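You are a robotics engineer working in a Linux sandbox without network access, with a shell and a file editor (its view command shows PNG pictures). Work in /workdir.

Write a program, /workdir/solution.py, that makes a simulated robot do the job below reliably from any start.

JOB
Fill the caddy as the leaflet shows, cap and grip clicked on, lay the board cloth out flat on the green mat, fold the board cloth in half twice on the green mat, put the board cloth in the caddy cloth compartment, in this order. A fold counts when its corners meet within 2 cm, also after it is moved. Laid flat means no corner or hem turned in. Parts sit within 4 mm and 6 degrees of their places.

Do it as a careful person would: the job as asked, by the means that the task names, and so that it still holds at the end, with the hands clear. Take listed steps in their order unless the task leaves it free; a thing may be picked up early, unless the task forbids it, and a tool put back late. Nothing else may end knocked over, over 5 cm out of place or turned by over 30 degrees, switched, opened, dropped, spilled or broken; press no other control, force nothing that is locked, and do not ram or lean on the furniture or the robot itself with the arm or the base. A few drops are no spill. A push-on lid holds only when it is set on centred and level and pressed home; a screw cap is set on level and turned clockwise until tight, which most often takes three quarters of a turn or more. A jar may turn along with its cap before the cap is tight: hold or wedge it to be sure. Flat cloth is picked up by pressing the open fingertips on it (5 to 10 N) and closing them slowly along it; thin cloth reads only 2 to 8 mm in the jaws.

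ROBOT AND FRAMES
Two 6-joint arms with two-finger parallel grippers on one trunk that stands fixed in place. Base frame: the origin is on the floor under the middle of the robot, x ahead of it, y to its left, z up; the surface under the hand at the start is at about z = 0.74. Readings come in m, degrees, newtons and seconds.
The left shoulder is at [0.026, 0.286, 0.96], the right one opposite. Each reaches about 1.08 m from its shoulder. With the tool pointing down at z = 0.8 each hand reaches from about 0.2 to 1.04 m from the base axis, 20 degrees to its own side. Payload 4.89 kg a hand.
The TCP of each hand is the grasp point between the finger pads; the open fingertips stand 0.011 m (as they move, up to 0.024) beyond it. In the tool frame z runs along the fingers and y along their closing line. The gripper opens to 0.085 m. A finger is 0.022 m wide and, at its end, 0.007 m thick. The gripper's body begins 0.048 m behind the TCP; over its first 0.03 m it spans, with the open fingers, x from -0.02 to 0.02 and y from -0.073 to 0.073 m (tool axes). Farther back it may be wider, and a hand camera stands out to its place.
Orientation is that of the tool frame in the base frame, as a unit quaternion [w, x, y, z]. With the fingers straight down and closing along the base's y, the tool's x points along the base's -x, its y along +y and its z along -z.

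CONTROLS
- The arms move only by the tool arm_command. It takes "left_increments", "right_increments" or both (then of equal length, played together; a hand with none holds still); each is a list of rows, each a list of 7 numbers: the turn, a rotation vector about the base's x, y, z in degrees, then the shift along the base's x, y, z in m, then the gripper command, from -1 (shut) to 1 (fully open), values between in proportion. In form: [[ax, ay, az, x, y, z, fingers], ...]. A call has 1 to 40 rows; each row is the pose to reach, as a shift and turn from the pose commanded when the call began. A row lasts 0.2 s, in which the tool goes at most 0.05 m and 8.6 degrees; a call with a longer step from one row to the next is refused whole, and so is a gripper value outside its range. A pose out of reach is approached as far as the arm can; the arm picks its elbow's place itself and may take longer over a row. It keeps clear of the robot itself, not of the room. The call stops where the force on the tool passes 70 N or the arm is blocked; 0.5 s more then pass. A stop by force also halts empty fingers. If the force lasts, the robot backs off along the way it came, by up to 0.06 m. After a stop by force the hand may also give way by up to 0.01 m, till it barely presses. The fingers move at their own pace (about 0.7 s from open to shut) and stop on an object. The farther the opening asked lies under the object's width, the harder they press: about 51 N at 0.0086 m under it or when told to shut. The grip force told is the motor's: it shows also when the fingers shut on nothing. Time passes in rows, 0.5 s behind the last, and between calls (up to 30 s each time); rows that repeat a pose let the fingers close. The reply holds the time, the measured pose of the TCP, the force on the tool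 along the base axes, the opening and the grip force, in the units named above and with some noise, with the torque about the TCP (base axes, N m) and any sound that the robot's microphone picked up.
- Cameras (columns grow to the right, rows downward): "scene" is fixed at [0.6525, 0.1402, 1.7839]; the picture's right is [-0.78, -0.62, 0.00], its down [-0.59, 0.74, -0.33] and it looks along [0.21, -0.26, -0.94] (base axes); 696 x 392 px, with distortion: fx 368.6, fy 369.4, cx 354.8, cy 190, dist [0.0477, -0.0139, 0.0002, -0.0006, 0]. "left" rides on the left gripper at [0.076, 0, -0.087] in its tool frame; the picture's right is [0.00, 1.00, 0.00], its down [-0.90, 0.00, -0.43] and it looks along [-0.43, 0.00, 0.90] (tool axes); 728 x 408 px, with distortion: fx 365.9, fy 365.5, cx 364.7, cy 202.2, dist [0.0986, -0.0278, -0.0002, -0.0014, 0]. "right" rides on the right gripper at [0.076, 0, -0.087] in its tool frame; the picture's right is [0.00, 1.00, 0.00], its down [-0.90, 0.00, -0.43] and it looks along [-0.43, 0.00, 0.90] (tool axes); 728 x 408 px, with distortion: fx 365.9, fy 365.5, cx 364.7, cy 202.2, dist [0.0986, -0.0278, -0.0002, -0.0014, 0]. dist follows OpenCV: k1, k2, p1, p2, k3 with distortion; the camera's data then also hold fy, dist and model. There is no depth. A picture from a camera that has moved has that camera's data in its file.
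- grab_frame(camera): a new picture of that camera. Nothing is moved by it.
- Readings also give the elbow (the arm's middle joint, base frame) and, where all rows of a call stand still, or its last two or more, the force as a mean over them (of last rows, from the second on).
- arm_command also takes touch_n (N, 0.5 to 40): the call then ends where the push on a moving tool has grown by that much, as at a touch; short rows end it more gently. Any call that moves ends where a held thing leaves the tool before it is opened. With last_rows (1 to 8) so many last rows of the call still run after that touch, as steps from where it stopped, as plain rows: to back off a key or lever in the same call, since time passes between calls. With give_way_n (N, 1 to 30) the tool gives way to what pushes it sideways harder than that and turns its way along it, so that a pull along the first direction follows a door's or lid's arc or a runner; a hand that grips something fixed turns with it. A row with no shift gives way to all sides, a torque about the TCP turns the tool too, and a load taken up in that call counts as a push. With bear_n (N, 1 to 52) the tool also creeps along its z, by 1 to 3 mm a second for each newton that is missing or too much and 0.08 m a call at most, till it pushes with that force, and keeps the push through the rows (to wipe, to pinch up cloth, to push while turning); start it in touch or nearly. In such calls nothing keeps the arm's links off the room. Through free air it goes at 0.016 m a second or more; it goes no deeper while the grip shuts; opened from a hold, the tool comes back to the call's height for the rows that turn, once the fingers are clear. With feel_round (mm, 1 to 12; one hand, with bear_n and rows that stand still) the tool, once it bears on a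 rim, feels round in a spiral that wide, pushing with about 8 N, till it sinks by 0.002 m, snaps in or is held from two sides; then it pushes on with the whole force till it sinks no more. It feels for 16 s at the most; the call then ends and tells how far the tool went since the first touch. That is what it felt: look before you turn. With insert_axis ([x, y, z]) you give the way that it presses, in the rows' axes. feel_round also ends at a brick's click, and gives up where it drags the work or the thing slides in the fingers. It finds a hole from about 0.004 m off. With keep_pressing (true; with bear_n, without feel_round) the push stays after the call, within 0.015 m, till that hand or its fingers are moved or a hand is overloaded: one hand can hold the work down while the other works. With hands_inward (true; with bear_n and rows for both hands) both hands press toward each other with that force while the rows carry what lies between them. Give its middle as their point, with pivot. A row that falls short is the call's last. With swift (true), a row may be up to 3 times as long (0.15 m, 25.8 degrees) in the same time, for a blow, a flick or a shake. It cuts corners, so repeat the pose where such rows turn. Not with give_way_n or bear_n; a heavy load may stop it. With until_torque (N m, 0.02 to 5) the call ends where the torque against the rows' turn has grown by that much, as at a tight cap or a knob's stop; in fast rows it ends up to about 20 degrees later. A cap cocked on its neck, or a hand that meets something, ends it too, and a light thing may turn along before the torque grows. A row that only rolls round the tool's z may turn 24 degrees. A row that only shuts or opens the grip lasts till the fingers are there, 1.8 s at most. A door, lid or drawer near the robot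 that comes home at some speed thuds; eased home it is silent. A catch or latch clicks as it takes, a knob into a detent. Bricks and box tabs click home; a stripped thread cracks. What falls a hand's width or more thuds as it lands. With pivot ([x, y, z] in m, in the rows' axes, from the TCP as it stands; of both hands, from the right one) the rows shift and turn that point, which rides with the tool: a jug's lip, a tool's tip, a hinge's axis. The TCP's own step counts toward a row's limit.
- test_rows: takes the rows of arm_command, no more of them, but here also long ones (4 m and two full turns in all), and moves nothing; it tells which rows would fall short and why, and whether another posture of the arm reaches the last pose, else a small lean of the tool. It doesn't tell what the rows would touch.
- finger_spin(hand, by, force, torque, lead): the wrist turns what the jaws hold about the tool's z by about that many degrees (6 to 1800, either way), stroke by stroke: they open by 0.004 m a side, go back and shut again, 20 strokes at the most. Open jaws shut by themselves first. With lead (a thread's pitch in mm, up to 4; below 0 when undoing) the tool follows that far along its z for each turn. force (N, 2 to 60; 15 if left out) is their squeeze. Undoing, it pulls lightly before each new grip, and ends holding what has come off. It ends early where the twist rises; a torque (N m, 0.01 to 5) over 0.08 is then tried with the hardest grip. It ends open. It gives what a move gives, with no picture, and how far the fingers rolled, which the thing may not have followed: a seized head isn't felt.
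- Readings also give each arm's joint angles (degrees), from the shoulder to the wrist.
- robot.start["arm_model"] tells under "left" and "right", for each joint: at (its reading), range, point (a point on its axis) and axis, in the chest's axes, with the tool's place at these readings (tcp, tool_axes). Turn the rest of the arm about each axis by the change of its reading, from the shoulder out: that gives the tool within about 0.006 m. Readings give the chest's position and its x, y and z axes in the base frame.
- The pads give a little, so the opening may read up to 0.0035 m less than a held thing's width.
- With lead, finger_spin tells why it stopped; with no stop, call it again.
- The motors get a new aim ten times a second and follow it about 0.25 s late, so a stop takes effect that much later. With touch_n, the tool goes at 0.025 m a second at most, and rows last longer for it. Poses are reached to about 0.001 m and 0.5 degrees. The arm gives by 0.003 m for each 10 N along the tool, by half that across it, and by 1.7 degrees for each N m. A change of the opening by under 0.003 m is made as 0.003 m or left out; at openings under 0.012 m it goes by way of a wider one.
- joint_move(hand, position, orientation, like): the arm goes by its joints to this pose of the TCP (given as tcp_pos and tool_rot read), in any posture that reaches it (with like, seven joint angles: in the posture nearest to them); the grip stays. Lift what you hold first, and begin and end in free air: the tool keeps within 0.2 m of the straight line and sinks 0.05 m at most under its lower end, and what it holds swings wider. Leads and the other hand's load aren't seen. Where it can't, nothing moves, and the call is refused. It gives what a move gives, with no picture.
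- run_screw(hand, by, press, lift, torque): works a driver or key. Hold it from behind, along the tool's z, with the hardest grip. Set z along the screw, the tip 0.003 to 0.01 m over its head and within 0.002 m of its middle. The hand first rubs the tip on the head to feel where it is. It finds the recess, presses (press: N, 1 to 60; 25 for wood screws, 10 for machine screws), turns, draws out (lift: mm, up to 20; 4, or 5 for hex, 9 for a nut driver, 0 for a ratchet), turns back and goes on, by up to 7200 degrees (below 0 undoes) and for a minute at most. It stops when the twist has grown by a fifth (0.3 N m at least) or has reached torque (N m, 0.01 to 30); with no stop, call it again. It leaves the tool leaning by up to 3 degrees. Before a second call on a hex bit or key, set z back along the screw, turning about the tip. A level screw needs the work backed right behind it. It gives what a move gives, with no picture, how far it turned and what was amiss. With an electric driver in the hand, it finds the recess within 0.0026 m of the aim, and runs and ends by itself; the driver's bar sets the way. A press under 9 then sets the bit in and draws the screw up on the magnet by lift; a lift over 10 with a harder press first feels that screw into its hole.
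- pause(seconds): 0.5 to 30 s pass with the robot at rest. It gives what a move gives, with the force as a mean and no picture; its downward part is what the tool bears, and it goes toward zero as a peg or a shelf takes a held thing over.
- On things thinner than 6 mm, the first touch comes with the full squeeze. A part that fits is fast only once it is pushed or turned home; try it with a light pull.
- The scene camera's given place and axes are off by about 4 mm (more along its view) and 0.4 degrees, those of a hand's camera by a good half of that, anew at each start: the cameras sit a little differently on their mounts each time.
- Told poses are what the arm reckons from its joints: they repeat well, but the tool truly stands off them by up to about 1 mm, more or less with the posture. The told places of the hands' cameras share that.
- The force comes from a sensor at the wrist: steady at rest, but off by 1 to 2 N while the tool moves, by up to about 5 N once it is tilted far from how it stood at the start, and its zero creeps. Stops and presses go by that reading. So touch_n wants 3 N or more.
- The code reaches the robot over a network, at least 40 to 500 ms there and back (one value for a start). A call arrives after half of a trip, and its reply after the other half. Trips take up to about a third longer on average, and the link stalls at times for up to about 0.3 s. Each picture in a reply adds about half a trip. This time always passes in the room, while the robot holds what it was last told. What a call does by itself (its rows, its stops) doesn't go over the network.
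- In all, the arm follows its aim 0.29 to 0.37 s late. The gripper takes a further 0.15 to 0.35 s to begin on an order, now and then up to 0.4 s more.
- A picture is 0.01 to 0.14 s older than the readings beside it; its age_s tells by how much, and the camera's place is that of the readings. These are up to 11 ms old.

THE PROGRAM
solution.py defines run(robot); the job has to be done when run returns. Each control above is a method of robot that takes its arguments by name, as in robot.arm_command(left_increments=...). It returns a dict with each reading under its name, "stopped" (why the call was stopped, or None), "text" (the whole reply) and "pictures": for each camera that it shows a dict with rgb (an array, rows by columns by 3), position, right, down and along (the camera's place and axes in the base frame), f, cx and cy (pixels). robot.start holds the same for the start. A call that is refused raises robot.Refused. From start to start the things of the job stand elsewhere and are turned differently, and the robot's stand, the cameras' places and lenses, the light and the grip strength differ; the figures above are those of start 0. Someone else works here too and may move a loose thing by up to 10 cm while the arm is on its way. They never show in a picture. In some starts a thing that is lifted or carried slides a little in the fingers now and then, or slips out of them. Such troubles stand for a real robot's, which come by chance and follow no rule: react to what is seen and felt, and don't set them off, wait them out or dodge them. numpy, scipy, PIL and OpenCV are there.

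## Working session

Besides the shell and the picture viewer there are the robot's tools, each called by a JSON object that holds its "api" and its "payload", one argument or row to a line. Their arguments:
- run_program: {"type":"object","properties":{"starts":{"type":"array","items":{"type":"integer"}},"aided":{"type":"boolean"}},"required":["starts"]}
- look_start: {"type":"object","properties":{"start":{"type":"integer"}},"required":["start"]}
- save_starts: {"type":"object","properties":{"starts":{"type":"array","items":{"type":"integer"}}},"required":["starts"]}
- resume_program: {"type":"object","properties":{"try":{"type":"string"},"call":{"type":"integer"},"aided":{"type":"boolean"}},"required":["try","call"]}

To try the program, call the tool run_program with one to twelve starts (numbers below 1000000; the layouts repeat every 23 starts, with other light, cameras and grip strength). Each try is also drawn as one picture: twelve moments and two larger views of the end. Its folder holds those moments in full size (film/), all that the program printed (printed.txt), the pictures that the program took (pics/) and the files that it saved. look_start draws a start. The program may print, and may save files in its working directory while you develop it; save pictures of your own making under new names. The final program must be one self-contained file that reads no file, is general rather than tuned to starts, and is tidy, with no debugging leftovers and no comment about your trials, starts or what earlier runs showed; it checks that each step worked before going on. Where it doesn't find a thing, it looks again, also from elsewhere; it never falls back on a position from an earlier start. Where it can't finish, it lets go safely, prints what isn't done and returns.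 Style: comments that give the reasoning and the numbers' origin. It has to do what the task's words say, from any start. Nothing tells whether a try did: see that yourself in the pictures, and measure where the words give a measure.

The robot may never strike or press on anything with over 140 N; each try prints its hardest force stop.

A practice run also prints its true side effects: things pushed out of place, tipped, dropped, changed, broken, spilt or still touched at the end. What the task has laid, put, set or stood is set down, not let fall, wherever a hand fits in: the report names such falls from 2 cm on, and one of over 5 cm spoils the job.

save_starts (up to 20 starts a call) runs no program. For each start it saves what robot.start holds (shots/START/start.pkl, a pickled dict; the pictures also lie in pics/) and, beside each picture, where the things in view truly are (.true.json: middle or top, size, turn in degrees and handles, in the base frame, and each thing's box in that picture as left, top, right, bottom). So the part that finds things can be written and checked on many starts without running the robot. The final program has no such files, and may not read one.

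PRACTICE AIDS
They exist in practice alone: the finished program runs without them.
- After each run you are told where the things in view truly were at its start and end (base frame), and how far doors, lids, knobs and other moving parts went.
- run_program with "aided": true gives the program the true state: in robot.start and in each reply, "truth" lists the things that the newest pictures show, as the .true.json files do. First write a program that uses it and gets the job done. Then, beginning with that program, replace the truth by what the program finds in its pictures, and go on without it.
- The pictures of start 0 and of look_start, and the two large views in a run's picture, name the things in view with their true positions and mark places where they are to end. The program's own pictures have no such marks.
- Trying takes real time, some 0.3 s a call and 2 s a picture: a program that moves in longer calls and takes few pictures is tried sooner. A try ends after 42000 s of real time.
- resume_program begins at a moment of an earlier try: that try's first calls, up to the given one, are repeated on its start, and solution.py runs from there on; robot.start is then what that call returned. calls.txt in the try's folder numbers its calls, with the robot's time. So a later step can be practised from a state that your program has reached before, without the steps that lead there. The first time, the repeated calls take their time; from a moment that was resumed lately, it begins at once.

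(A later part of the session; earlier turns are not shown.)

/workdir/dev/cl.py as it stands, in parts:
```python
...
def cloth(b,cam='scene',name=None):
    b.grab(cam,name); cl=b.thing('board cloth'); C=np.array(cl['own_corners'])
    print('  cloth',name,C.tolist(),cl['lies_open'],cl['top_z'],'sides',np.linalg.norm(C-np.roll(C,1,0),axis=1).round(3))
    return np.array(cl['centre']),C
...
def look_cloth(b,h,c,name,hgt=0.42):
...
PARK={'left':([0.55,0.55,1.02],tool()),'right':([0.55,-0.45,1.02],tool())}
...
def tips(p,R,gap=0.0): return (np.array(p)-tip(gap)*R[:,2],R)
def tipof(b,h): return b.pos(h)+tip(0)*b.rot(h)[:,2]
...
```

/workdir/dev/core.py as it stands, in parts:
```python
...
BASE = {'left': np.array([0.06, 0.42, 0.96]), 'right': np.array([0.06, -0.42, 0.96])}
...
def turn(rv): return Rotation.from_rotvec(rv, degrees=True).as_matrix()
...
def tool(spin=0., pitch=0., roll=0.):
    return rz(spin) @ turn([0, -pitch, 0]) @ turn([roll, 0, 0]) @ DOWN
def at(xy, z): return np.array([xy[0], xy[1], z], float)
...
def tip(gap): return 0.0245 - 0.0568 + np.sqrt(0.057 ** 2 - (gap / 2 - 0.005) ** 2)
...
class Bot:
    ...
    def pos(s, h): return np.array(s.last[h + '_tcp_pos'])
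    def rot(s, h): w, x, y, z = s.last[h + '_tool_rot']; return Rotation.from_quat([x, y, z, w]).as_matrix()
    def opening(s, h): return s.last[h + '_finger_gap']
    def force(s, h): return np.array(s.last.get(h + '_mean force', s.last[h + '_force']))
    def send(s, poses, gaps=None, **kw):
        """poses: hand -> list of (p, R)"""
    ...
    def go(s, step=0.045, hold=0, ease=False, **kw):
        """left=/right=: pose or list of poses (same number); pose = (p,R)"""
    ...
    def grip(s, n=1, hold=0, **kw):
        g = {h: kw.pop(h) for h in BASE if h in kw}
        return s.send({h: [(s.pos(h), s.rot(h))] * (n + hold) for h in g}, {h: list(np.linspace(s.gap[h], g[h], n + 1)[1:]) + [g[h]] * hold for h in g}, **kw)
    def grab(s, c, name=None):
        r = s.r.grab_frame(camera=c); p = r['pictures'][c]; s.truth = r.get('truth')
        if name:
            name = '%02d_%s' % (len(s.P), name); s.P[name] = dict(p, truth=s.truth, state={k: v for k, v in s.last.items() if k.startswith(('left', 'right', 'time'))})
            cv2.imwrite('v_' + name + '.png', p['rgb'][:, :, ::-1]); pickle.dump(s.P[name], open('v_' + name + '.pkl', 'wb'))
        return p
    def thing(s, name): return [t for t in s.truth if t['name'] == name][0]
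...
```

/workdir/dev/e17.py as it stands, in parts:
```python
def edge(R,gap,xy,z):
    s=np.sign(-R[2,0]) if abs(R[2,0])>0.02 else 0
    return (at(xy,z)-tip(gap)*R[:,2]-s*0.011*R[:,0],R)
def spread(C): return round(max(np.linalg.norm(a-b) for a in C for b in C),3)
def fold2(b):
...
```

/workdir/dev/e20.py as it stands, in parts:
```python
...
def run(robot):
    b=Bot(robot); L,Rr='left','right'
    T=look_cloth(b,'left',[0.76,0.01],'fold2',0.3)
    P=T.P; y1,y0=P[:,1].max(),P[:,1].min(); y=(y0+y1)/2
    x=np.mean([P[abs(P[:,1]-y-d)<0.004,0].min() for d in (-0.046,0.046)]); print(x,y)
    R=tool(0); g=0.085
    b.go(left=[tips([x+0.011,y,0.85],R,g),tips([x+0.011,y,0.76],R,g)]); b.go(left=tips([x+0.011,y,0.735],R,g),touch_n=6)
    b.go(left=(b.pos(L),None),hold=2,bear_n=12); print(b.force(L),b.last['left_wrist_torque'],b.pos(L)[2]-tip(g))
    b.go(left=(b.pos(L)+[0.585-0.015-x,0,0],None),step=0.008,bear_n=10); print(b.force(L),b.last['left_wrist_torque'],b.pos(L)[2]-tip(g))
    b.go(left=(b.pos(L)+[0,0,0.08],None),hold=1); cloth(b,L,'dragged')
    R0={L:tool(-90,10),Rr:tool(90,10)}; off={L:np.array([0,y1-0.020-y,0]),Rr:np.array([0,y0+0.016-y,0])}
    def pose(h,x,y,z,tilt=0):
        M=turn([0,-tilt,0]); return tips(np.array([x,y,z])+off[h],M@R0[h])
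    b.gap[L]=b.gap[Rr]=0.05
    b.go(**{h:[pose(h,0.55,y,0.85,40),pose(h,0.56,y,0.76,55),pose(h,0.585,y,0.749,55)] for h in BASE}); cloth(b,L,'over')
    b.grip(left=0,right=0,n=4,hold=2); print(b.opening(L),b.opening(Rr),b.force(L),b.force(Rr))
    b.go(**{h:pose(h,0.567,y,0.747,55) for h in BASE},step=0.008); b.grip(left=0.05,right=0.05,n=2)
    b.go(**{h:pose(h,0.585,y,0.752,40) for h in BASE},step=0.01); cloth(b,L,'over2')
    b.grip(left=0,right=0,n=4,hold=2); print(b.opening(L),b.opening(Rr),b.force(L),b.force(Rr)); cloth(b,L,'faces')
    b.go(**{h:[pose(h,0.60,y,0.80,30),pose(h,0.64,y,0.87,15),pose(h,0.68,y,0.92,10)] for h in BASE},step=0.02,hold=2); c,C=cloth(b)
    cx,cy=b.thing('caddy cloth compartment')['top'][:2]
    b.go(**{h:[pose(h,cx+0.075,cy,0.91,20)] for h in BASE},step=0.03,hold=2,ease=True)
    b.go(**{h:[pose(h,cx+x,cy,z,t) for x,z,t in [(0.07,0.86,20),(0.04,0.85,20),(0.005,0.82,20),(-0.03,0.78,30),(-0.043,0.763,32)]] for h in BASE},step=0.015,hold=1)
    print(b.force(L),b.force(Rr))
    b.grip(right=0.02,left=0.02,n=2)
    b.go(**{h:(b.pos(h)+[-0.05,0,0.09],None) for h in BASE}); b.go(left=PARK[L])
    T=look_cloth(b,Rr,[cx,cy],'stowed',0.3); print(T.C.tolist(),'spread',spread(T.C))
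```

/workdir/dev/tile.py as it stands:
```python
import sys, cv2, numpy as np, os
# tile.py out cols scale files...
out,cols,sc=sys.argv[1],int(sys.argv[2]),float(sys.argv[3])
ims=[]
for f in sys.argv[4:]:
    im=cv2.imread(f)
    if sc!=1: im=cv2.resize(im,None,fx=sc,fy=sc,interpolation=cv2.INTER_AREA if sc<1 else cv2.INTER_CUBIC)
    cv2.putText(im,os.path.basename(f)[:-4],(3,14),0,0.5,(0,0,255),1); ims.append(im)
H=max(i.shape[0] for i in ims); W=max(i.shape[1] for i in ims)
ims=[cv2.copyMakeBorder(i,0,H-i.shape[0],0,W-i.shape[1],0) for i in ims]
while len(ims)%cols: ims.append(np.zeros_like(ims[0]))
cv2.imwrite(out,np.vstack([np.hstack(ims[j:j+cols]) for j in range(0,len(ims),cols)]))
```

View /workdir/dev/a.png

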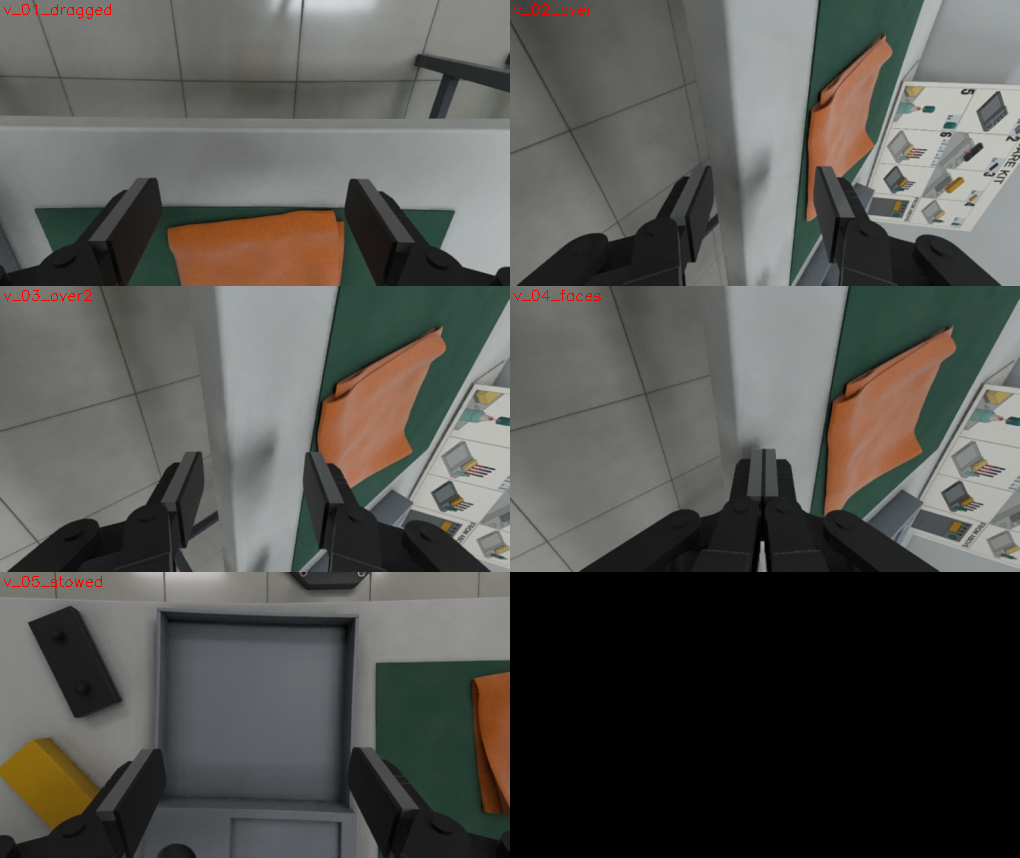

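```bash
cd /workdir; python - <<'EOF'
s=open('dev/e20.py').read()
a=s.index("    x=np.mean(["); e=s.index("    R0={L:tool(-90,10)")
s=s[:a]+"""    x=np.mean([P[abs(P[:,1]-y-d)<0.004,0].min() for d in (-0.018,0.018)]); print(x,y)
    R=tool(0,15); g=0.032; b.gap[L]=g
    b.go(left=[edge(R,g,[x+0.005,y],0.85),edge(R,g,[x+0.005,y],0.765)]); b.go(left=edge(R,g,[x+0.005,y],0.735),touch_n=4)
    b.grip(left=0,n=4,hold=2,bear_n=8,insert_axis=[0,0,-1]); print(b.opening(L)); cloth(b,L,'handle')
    b.go(left=[(b.pos(L)+[-0.003,0,0.006],None),(b.pos(L)+[0.585-0.03-x,0,0.004],None)],step=0.012)
    b.grip(left=0.03,n=2)
    b.go(left=(b.pos(L)+[0,0,0.08],None),hold=1); cloth(b,L,'dragged')
"""+s[e:]
a=s.index("    b.go(**{h:[pose(h,0.55,y,0.85,40)"); e=s.index("    b.grip(left=0,right=0,n=4,hold=2); print(b.opening(L),b.opening(Rr),b.force(L),b.force(Rr)); cloth(b,L,'faces')")
s=s[:a]+"""    b.gap[L]=b.gap[Rr]=0.07
    b.go(**{h:[pose(h,0.52,y,0.85,40),pose(h,0.53,y,0.76,55),pose(h,0.575,y,0.745,55),pose(h,0.587,y,0.752,45)] for h in BASE}); cloth(b,L,'over')
"""+s[e:]
s="""def edge(R,gap,xy,z):
    s=np.sign(-R[2,0]) if abs(R[2,0])>0.02 else 0
    return (at(xy,z)-tip(gap)*R[:,2]-s*0.011*R[:,0],R)
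"""+s
open('dev/e21.py','w').write(s)
EOF
cat dev/core.py dev/cl.py dev/e21.py > solution.py
```

```text
(no output)
```

{"api": "resume_program", "payload": {
  "try": "034_start9",
  "call": 106,
  "aided": true
}}

```text
start 9: the program ran to its end; ended at 382 s after 23 calls; force stops 0; side effects: none; picture: runs/037_start9/film.png
truly, at the start (base frame, m): kit caddy middle [0.881, -0.304, 0.758], turned -89.0 degrees; kit pen middle [0.945, -0.528, 0.812], turned -90.0 degrees; kit pen middle [0.945, -0.436, 0.812], turned -90.0 degrees; kit pen middle [0.945, -0.574, 0.812], turned -90.0 degrees; kit pen middle [0.945, -0.482, 0.812], turned -90.0 degrees; cleaner bottle middle [0.956, -0.623, 0.798], turned 35.0 degrees; eraser pad middle [0.653, -0.49, 0.751], turned -156.0 degrees; spray cap middle [1.027, -0.49, 0.755], turned 69.0 degrees; eraser grip middle [0.789, -0.506, 0.751], turned -138.0 degrees; board cloth middle [0.882, 0.263, 0.758], its own corners [[0.772, 0.229, 0.742], [0.879, 0.228, 0.741], [0.927, 0.386, 0.745], [0.921, 0.161, 0.743]], 30% lying open; green mat top [0.835, 0.008, 0.742], turned -90.0 degrees; caddy cloth compartment top [0.829, -0.305, 0.744], turned -89.0 degrees
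truly, at the end (base frame, m): kit caddy middle [0.757, -0.299, 0.758], turned -92.0 degrees; kit pen middle [0.945, -0.528, 0.812], turned -90.0 degrees; kit pen middle [0.945, -0.436, 0.812], turned -90.0 degrees; kit pen middle [0.945, -0.574, 0.812], turned -90.0 degrees; kit pen middle [0.945, -0.482, 0.812], turned -90.0 degrees; cleaner bottle middle [0.956, -0.623, 0.798], turned 35.0 degrees; eraser pad middle [0.653, -0.49, 0.751], turned -156.0 degrees; spray cap middle [1.027, -0.49, 0.755], turned 69.0 degrees; eraser grip middle [0.789, -0.506, 0.751], turned -138.0 degrees; board cloth middle [0.723, -0.318, 0.758], its own corners [[0.802, -0.282, 0.745], [0.793, -0.289, 0.745], [0.717, -0.239, 0.745], [0.78, -0.25, 0.745]], 24% lying open; green mat top [0.835, 0.008, 0.742], turned -90.0 degrees; caddy cloth compartment top [0.705, -0.298, 0.744], turned -92.0 degrees; leaflet middle [1.171, -0.261, 0.873], turned -93.0 degrees
   fold2 area 0.0242 open 0.28 top 0.758 sides [0.016 0.006 0.012 0.007]
0.668 0.015500000000000007
0.008
  cloth handle [[0.825, 0.093, 0.744], [0.825, 0.086, 0.743], [0.814, 0.092, 0.743], [0.804, 0.089, 0.748]] 0.26 0.768 sides [0.022 0.007 0.013 0.012]
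  cloth dragged [[0.742, 0.073, 0.744], [0.741, 0.067, 0.743], [0.73, 0.074, 0.743], [0.694, 0.081, 0.748]] 0.28 0.774 sides [0.049 0.006 0.013 0.037]
  cloth over [[0.742, 0.073, 0.744], [0.741, 0.067, 0.743], [0.73, 0.074, 0.743], [0.694, 0.081, 0.748]] 0.28 0.774 sides [0.049 0.006 0.013 0.037]
0.0016 0.0024 [-0.25  2.77  2.14] [-2.74 -2.63  1.18]
  cloth faces [[0.742, 0.073, 0.744], [0.741, 0.067, 0.743], [0.73, 0.074, 0.743], [0.695, 0.083, 0.746]] 0.27 0.767 sides [0.048 0.006 0.013 0.036]
  cloth None [[0.707, 0.027, 0.743], [0.698, 0.022, 0.743], [0.671, 0.07, 0.769], [0.687, 0.076, 0.797]] 0.09 0.929 sides [0.076 0.01  0.061 0.033]
[0.  2.4 2.4] [-1.2 -1.8  1.1]
   stowed area 0.0227 open 0.24 top 0.787 sides [0.039 0.011 0.091 0.064]
[[0.802, -0.282, 0.745], [0.793, -0.289, 0.745], [0.717, -0.239, 0.745], [0.78, -0.25, 0.745]] spread 0.095
```

```bash
cd /workdir/runs/037_start9; python ../../dev/tile.py /workdir/dev/a.png 2 0.7 v_0[1-7]*.png
```

```text
(no output)
```

View /workdir/dev/a.png

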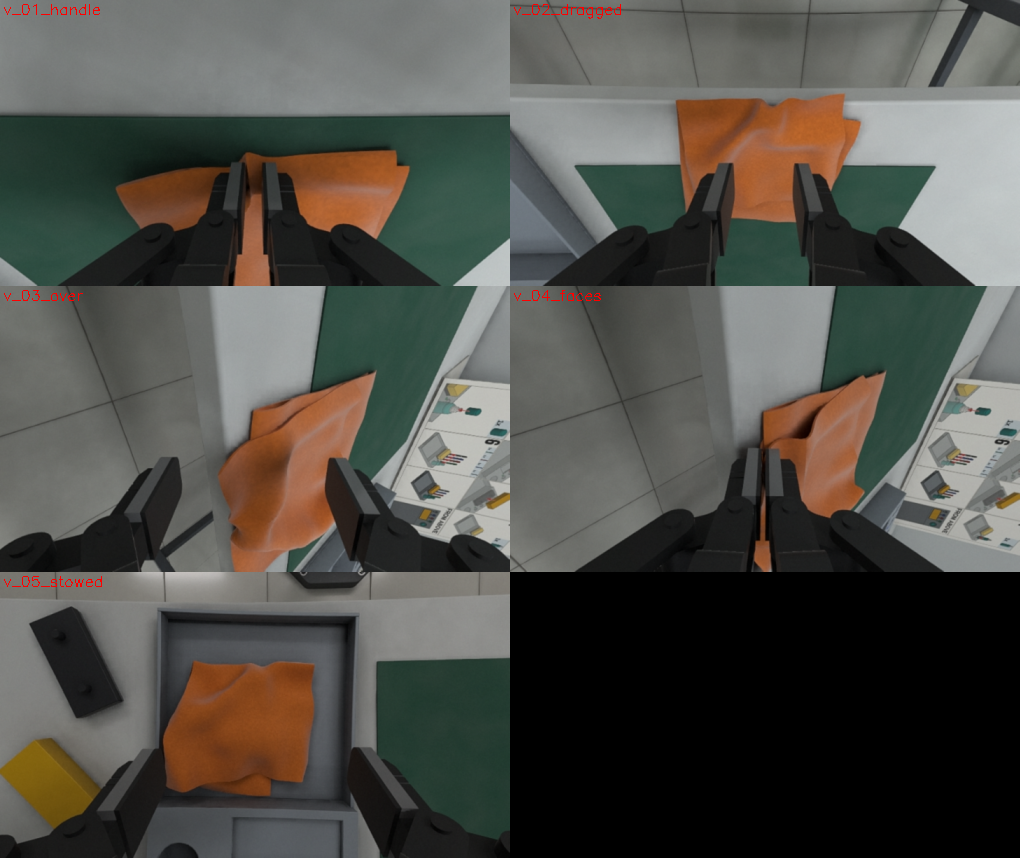

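```bash
cd /workdir; cat > dev/e22.py <<'EOF'
def spread(C): return round(max(np.linalg.norm(a-b) for a in C for b in C),3)
def run(robot):
    b=Bot(robot); L,Rr='left','right'
    T=look_cloth(b,'left',[0.76,0.01],'fold2',0.3)
    P=T.P; y1,y0=P[:,1].max(),P[:,1].min(); ys={L:y1-0.020,Rr:y0+0.015}
    pts={h:np.array([P[abs(P[:,1]-y)<0.008,0].min(),y]) for h,y in ys.items()}
    b.go(left=([0.7,0.12,0.9],tool(-90,12))); R0={L:tool(-90,4),Rr:tool(90,5)}
    G=0.07; M=turn([0,-5,0])
    # the outer finger's pad at x, its lowest edge at z
    def foot(h,dx,z,g): return tips(at(pts[h]+[dx,0],z+0.0016)+g/2*M[:,0],M@R0[h],g)
    b.gap[L]=b.gap[Rr]=G
    b.go(**{h:[foot(h,-0.006,0.80,G),foot(h,-0.006,0.755,G)] for h in BASE})
    for h in BASE: b.go(**{h:foot(h,-0.006,0.735,G)},touch_n=3)
    dz={h:b.pos(h)[2]-foot(h,0,0.742,G)[0][2] for h in BASE}; print(dz)
    gs=np.linspace(G,0.036,7)[1:]
    b.send({h:[foot(h,-0.006+G-g,0.742+dz[h],g) for g in gs] for h in BASE},{h:list(gs) for h in BASE}); print(b.force(L),b.force(Rr)); cloth(b,L,'wave'); b.grab(Rr,'wave')
    xc={h:pts[h][0]-0.006+G-0.018 for h in BASE}
    b.go(**{h:tips([xc[h],pts[h][1],0.750],R0[h],0) for h in BASE},step=0.01)
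    b.grip(left=0,right=0,n=3,hold=2); print(b.opening(L),b.opening(Rr)); cloth(b,L,'held')
    T0={h:tipof(b,h) for h in BASE}; m=(T0[L]+T0[Rr])/2; y=m[1]
    def pose(h,x,y,z,tilt=0):
        M=turn([0,-tilt,0]); return tips(np.array([x,y,z])+M@(T0[h]-m),M@R0[h])
    b.go(**{h:[pose(h,m[0]+0.01,y,0.80),pose(h,m[0]+0.03,y,0.89)] for h in BASE},step=0.02,hold=2); c,C=cloth(b,L,'hang')
    cx,cy=b.thing('caddy cloth compartment')['top'][:2]
    b.go(**{h:[pose(h,cx+0.075,cy,0.88,20)] for h in BASE},step=0.03,hold=2,ease=True)
    b.go(**{h:[pose(h,cx+x,cy,z,t) for x,z,t in [(0.07,0.83,20),(0.04,0.82,20),(0.005,0.795,10),(-0.025,0.77,0),(-0.02,0.753,0)]] for h in BASE},step=0.012,hold=1)
    cloth(b,L,'down')
    n=5
    b.send({h:[(b.pos(h)+[-0.025*k/n,0,0],b.rot(h)) for k in range(1,n+1)] for h in BASE},{h:[0.06*k/n for k in range(1,n+1)] for h in BASE})
    cloth(b,L,'open')
    b.go(**{h:(b.pos(h)+[0,0,0.09],None) for h in BASE}); b.go(left=PARK[L])
    T=look_cloth(b,Rr,[cx,cy],'stowed',0.3); print(T.C.tolist(),'spread',spread(T.C))
EOF
cat dev/core.py dev/cl.py dev/e22.py > solution.py
```

```text
(no output)
```

{"api": "resume_program", "payload": {
  "try": "034_start9",
  "call": 106,
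  "aided": true
}}

```text
start 9: the program ran to its end; ended at 374 s after 23 calls; force stops 0; side effects: none; picture: runs/038_start9/film.png
truly, at the start (base frame, m): kit caddy middle [0.881, -0.304, 0.758], turned -89.0 degrees; kit pen middle [0.945, -0.528, 0.812], turned -90.0 degrees; kit pen middle [0.945, -0.436, 0.812], turned -90.0 degrees; kit pen middle [0.945, -0.574, 0.812], turned -90.0 degrees; kit pen middle [0.945, -0.482, 0.812], turned -90.0 degrees; cleaner bottle middle [0.956, -0.623, 0.798], turned 35.0 degrees; eraser pad middle [0.653, -0.49, 0.751], turned -156.0 degrees; spray cap middle [1.027, -0.49, 0.755], turned 69.0 degrees; eraser grip middle [0.789, -0.506, 0.751], turned -138.0 degrees; board cloth middle [0.882, 0.263, 0.758], its own corners [[0.772, 0.229, 0.742], [0.879, 0.228, 0.741], [0.927, 0.386, 0.745], [0.921, 0.161, 0.743]], 30% lying open; green mat top [0.835, 0.008, 0.742], turned -90.0 degrees; caddy cloth compartment top [0.829, -0.305, 0.744], turned -89.0 degrees
truly, at the end (base frame, m): kit caddy middle [0.757, -0.299, 0.758], turned -92.0 degrees; kit pen middle [0.945, -0.528, 0.812], turned -90.0 degrees; kit pen middle [0.945, -0.436, 0.812], turned -90.0 degrees; kit pen middle [0.945, -0.574, 0.812], turned -90.0 degrees; kit pen middle [0.945, -0.482, 0.812], turned -90.0 degrees; cleaner bottle middle [0.956, -0.623, 0.798], turned 35.0 degrees; eraser pad middle [0.653, -0.49, 0.751], turned -156.0 degrees; spray cap middle [1.027, -0.49, 0.755], turned 69.0 degrees; eraser grip middle [0.789, -0.506, 0.751], turned -138.0 degrees; board cloth middle [0.711, -0.286, 0.752], its own corners [[0.775, -0.2, 0.745], [0.745, -0.209, 0.745], [0.743, -0.216, 0.745], [0.757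, -0.2, 0.745]], 25% lying open; green mat top [0.835, 0.008, 0.742], turned -90.0 degrees; caddy cloth compartment top [0.705, -0.298, 0.744], turned -92.0 degrees; leaflet middle [1.171, -0.261, 0.873], turned -93.0 degrees
   fold2 area 0.0242 open 0.28 top 0.758 sides [0.016 0.006 0.012 0.007]
{'left': np.float64(-0.0013161850256643293), 'right': np.float64(-0.0002941316570417296)}
[-1.5 -0.1  1.9] [-1.3 -0.1  0.7]
  cloth wave [[0.825, 0.097, 0.744], [0.824, 0.089, 0.743], [0.814, 0.092, 0.743], [0.809, 0.094, 0.749]] 0.25 0.768 sides [0.017 0.008 0.01  0.008]
0.0092 0.0052
  cloth held [[0.808, 0.111, 0.744], [0.811, 0.101, 0.745], [0.813, 0.093, 0.743], [0.791, 0.105, 0.748]] 0.23 0.778 sides [0.018 0.01  0.008 0.026]
  cloth hang [[0.749, 0.104, 0.779], [0.73, 0.099, 0.778], [0.723, 0.098, 0.781], [0.753, 0.096, 0.799]] 0.07 0.914 sides [0.022 0.02  0.008 0.035]
  cloth down [[0.778, -0.205, 0.745], [0.75, -0.214, 0.745], [0.747, -0.22, 0.745], [0.759, -0.205, 0.745]] 0.2 0.781 sides [0.019 0.029 0.007 0.019]
  cloth open [[0.775, -0.2, 0.745], [0.745, -0.209, 0.745], [0.743, -0.216, 0.745], [0.757, -0.2, 0.745]] 0.25 0.769 sides [0.018 0.031 0.007 0.021]
   stowed area 0.0222 open 0.25 top 0.769 sides [0.018 0.031 0.007 0.021]
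[[0.775, -0.2, 0.745], [0.745, -0.209, 0.745], [0.743, -0.216, 0.745], [0.757, -0.2, 0.745]] spread 0.036
```

```bash
cd /workdir/runs/038_start9; python ../../dev/tile.py /workdir/dev/a.png 2 0.7 v_0[1-8]*.png
```

```text
(no output)
```

View /workdir/dev/a.png

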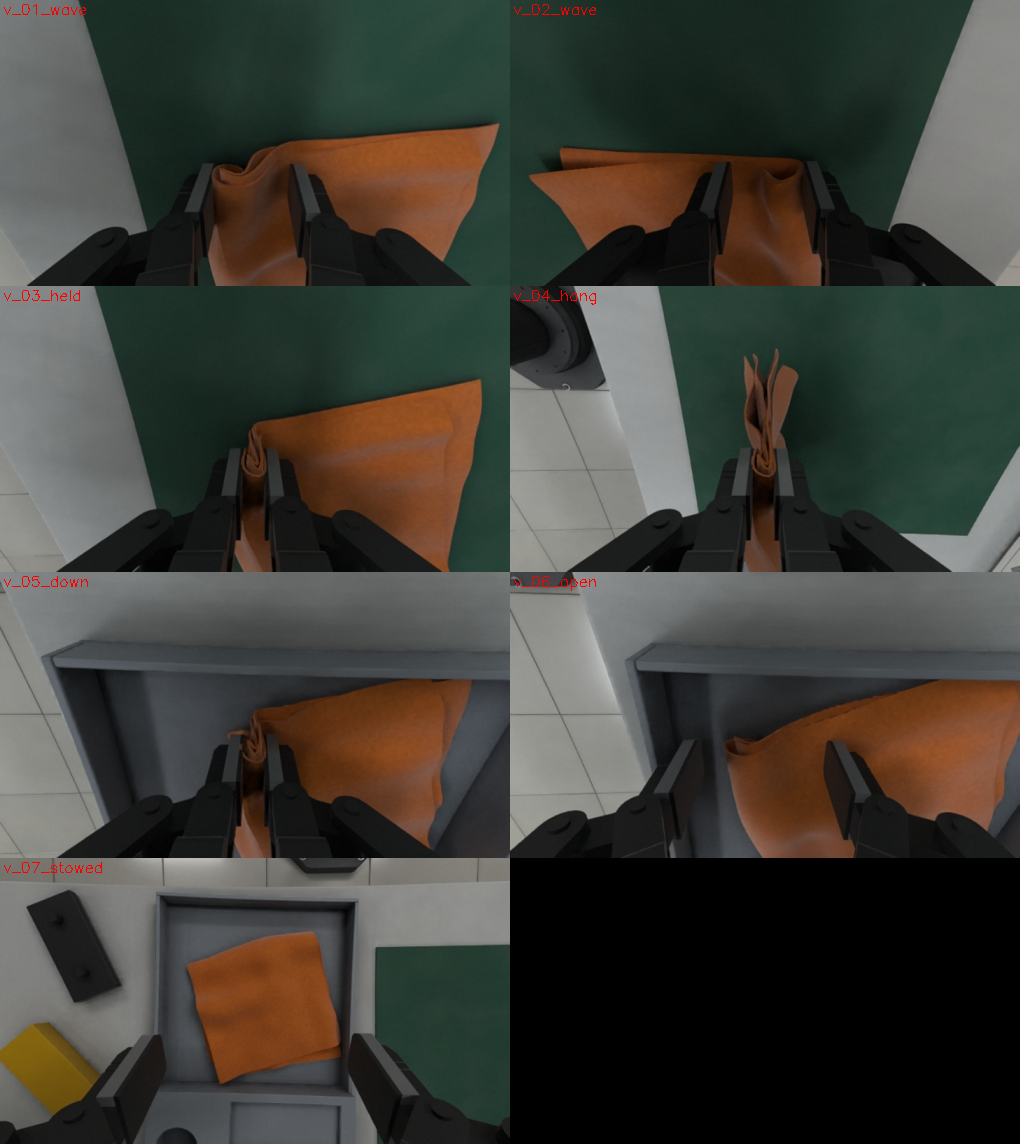

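```bash
cd /workdir; cat > dev/e23.py <<'EOF'
def spread(C): return round(max(np.linalg.norm(a-b) for a in C for b in C),3)
def scoop(b,pts,R0,take,G):
    tilt={h:np.degrees(0.0034/(G+0.007)) for h in pts}
    def pose(h,g,z):
        M=turn([0,-tilt[h],0]); return tips(at(pts[h]+[take,0],z)-g/2*M[:,0],M@R0[h],g)
    for h in pts: b.gap[h]=G
    b.go(**{h:[pose(h,G,0.80),pose(h,G,0.758)] for h in pts},hold=3)
    z0={h:(b.force(h),np.array(b.last[h+'_wrist_torque'])) for h in pts}
    for h in pts:
        b.go(**{h:pose(h,G,0.738)},touch_n=4)
        for k in range(5):
            z=b.pos(h)[2]-pose(h,G,0)[0][2]
            b.go(**{h:pose(h,G,z)},hold=3,bear_n=8,insert_axis=[0,0,-1])
            F=b.force(h)-z0[h][0]; T=np.array(b.last[h+'_wrist_torque'])-z0[h][1]
            d=-(T[1]+tip(G)*F[0])/F[2]; print(h,round(tilt[h],2),round(z,4),F,T,round(d,3))
            if -0.008<d<0.02: break
            tilt[h]+=0.6*np.sign(d)
    n=8; gs=[G*(1-min(k,n)/n) for k in range(1,n+3)]; z={h:b.pos(h)[2]-pose(h,G,0)[0][2] for h in pts}
    b.send({h:[(at(pose(h,g,0)[0],b.pos(h)[2]),pose(h,g,0)[1]) for g in gs] for h in pts},{h:gs for h in pts},bear_n=8,insert_axis=[0,0,-1])
    print('scooped',[(h,tipof(b,h).round(4).tolist(),b.opening(h)) for h in pts])
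def run(robot):
    b=Bot(robot); L,Rr='left','right'
    T=look_cloth(b,'left',[0.76,0.01],'fold2',0.3)
    P=T.P; y1,y0=P[:,1].max(),P[:,1].min(); ys={L:y1-0.020,Rr:y0+0.015}
    pts={h:np.array([P[abs(P[:,1]-y)<0.008,0].min(),y]) for h,y in ys.items()}
    b.go(left=([0.7,0.12,0.9],tool(-90,12))); R0={L:tool(-90,4),Rr:tool(90,5)}
    scoop(b,pts,R0,0.045,0.05); cloth(b,L,'held'); b.grab(Rr,'held')
    T0={h:tipof(b,h) for h in BASE}; m=(T0[L]+T0[Rr])/2; y=m[1]
    def pose(h,x,y,z,tilt=0):
        M=turn([0,-tilt,0]); return tips(np.array([x,y,z])+M@(T0[h]-m),M@R0[h])
    b.go(**{h:[pose(h,m[0]+0.01,y,0.80),pose(h,m[0]+0.03,y,0.90)] for h in BASE},step=0.02,hold=2); c,C=cloth(b,L,'hang')
    cx,cy=b.thing('caddy cloth compartment')['top'][:2]
    b.go(**{h:[pose(h,cx+0.075,cy,0.90,25)] for h in BASE},step=0.03,hold=2,ease=True)
    b.go(**{h:[pose(h,cx+x,cy,z,t) for x,z,t in [(0.075,0.86,25),(0.04,0.842,25),(0.01,0.815,20),(-0.02,0.77,10),(-0.03,0.752,3),(-0.045,0.7495,3)]] for h in BASE},step=0.012,hold=1)
    cloth(b,L,'down'); print(b.force(L),b.force(Rr))
    n=5
    b.send({h:[(b.pos(h)+[-0.02*k/n,0,-0.002*k/n],b.rot(h)) for k in range(1,n+1)] for h in BASE},{h:[0.04*k/n for k in range(1,n+1)] for h in BASE})
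    cloth(b,L,'open')
    b.go(**{h:(b.pos(h)+[0,0,0.09],None) for h in BASE}); b.go(left=PARK[L])
    T=look_cloth(b,Rr,[cx,cy],'stowed',0.3); print(T.C.tolist(),'spread',spread(T.C))
EOF
cat dev/core.py dev/cl.py dev/e23.py > solution.py
```

```text
(no output)
```

{"api": "resume_program", "payload": {
  "try": "034_start9",
  "call": 106,
  "aided": true
}}

```text
start 9: the program ran to its end; ended at 376 s after 25 calls; force stops 0; side effects: none; picture: runs/039_start9/film.png
truly, at the start (base frame, m): kit caddy middle [0.881, -0.304, 0.758], turned -89.0 degrees; kit pen middle [0.945, -0.528, 0.812], turned -90.0 degrees; kit pen middle [0.945, -0.436, 0.812], turned -90.0 degrees; kit pen middle [0.945, -0.574, 0.812], turned -90.0 degrees; kit pen middle [0.945, -0.482, 0.812], turned -90.0 degrees; cleaner bottle middle [0.956, -0.623, 0.798], turned 35.0 degrees; eraser pad middle [0.653, -0.49, 0.751], turned -156.0 degrees; spray cap middle [1.027, -0.49, 0.755], turned 69.0 degrees; eraser grip middle [0.789, -0.506, 0.751], turned -138.0 degrees; board cloth middle [0.882, 0.263, 0.758], its own corners [[0.772, 0.229, 0.742], [0.879, 0.228, 0.741], [0.927, 0.386, 0.745], [0.921, 0.161, 0.743]], 30% lying open; green mat top [0.835, 0.008, 0.742], turned -90.0 degrees; caddy cloth compartment top [0.829, -0.305, 0.744], turned -89.0 degrees
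truly, at the end (base frame, m): kit caddy middle [0.753, -0.299, 0.758], turned -92.0 degrees; kit pen middle [0.945, -0.528, 0.812], turned -90.0 degrees; kit pen middle [0.945, -0.436, 0.812], turned -90.0 degrees; kit pen middle [0.945, -0.574, 0.812], turned -90.0 degrees; kit pen middle [0.945, -0.482, 0.812], turned -90.0 degrees; cleaner bottle middle [0.956, -0.623, 0.798], turned 35.0 degrees; eraser pad middle [0.653, -0.49, 0.751], turned -156.0 degrees; spray cap middle [1.027, -0.49, 0.755], turned 69.0 degrees; eraser grip middle [0.789, -0.506, 0.751], turned -138.0 degrees; board cloth middle [0.695, -0.289, 0.753], its own corners [[0.769, -0.208, 0.745], [0.763, -0.218, 0.745], [0.747, -0.221, 0.745], [0.755, -0.232, 0.753]], 25% lying open; green mat top [0.835, 0.008, 0.742], turned -90.0 degrees; caddy cloth compartment top [0.701, -0.298, 0.744], turned -92.0 degrees; leaflet middle [1.171, -0.261, 0.873], turned -93.0 degrees
   fold2 area 0.0242 open 0.28 top 0.758 sides [0.016 0.006 0.012 0.007]
left 3.42 0.7457 [ 0.82 -0.3   7.2 ] [ 0.09 -0.14 -0.02] 0.017
right 3.42 0.7463 [-1.44 -1.71  7.  ] [-0.04  0.19  0.02] -0.023
right 2.82 0.7458 [-2.19 -2.72  8.43] [-0.12  0.27  0.05] -0.027
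right 2.22 0.7453 [-1.92 -3.68  7.8 ] [-0.12  0.17  0.11] -0.017
right 1.62 0.7446 [-0.72 -1.69  7.58] [-0.09 -0.11  0.01] 0.017
scooped [('left', [0.7103, 0.0693, 0.7513], 0.004), ('right', [0.7151, -0.0451, 0.7442], 0.0056)]
  cloth held [[0.827, 0.09, 0.744], [0.825, 0.087, 0.743], [0.814, 0.092, 0.743], [0.809, 0.089, 0.749]] 0.21 0.776 sides [0.019 0.004 0.012 0.008]
  cloth hang [[0.756, 0.096, 0.771], [0.734, 0.098, 0.772], [0.727, 0.087, 0.763], [0.755, 0.089, 0.796]] 0.08 0.921 sides [0.026 0.022 0.016 0.043]
  cloth down [[0.776, -0.211, 0.745], [0.769, -0.221, 0.745], [0.754, -0.223, 0.745], [0.76, -0.234, 0.752]] 0.23 0.781 sides [0.029 0.012 0.015 0.014]
[ 1.1 -1.   3.5] [1.3 1.  5.4]
  cloth open [[0.769, -0.208, 0.745], [0.762, -0.218, 0.745], [0.747, -0.221, 0.745], [0.755, -0.232, 0.752]] 0.24 0.781 sides [0.029 0.012 0.015 0.015]
   stowed area 0.0228 open 0.25 top 0.78 sides [0.029 0.012 0.016 0.016]
[[0.769, -0.208, 0.745], [0.763, -0.218, 0.745], [0.747, -0.221, 0.745], [0.755, -0.232, 0.753]] spread 0.029
```

```bash
cd /workdir/runs/039_start9; python ../../dev/tile.py /workdir/dev/a.png 2 0.7 v_0[1-8]*.png
```

```text
(no output)
```

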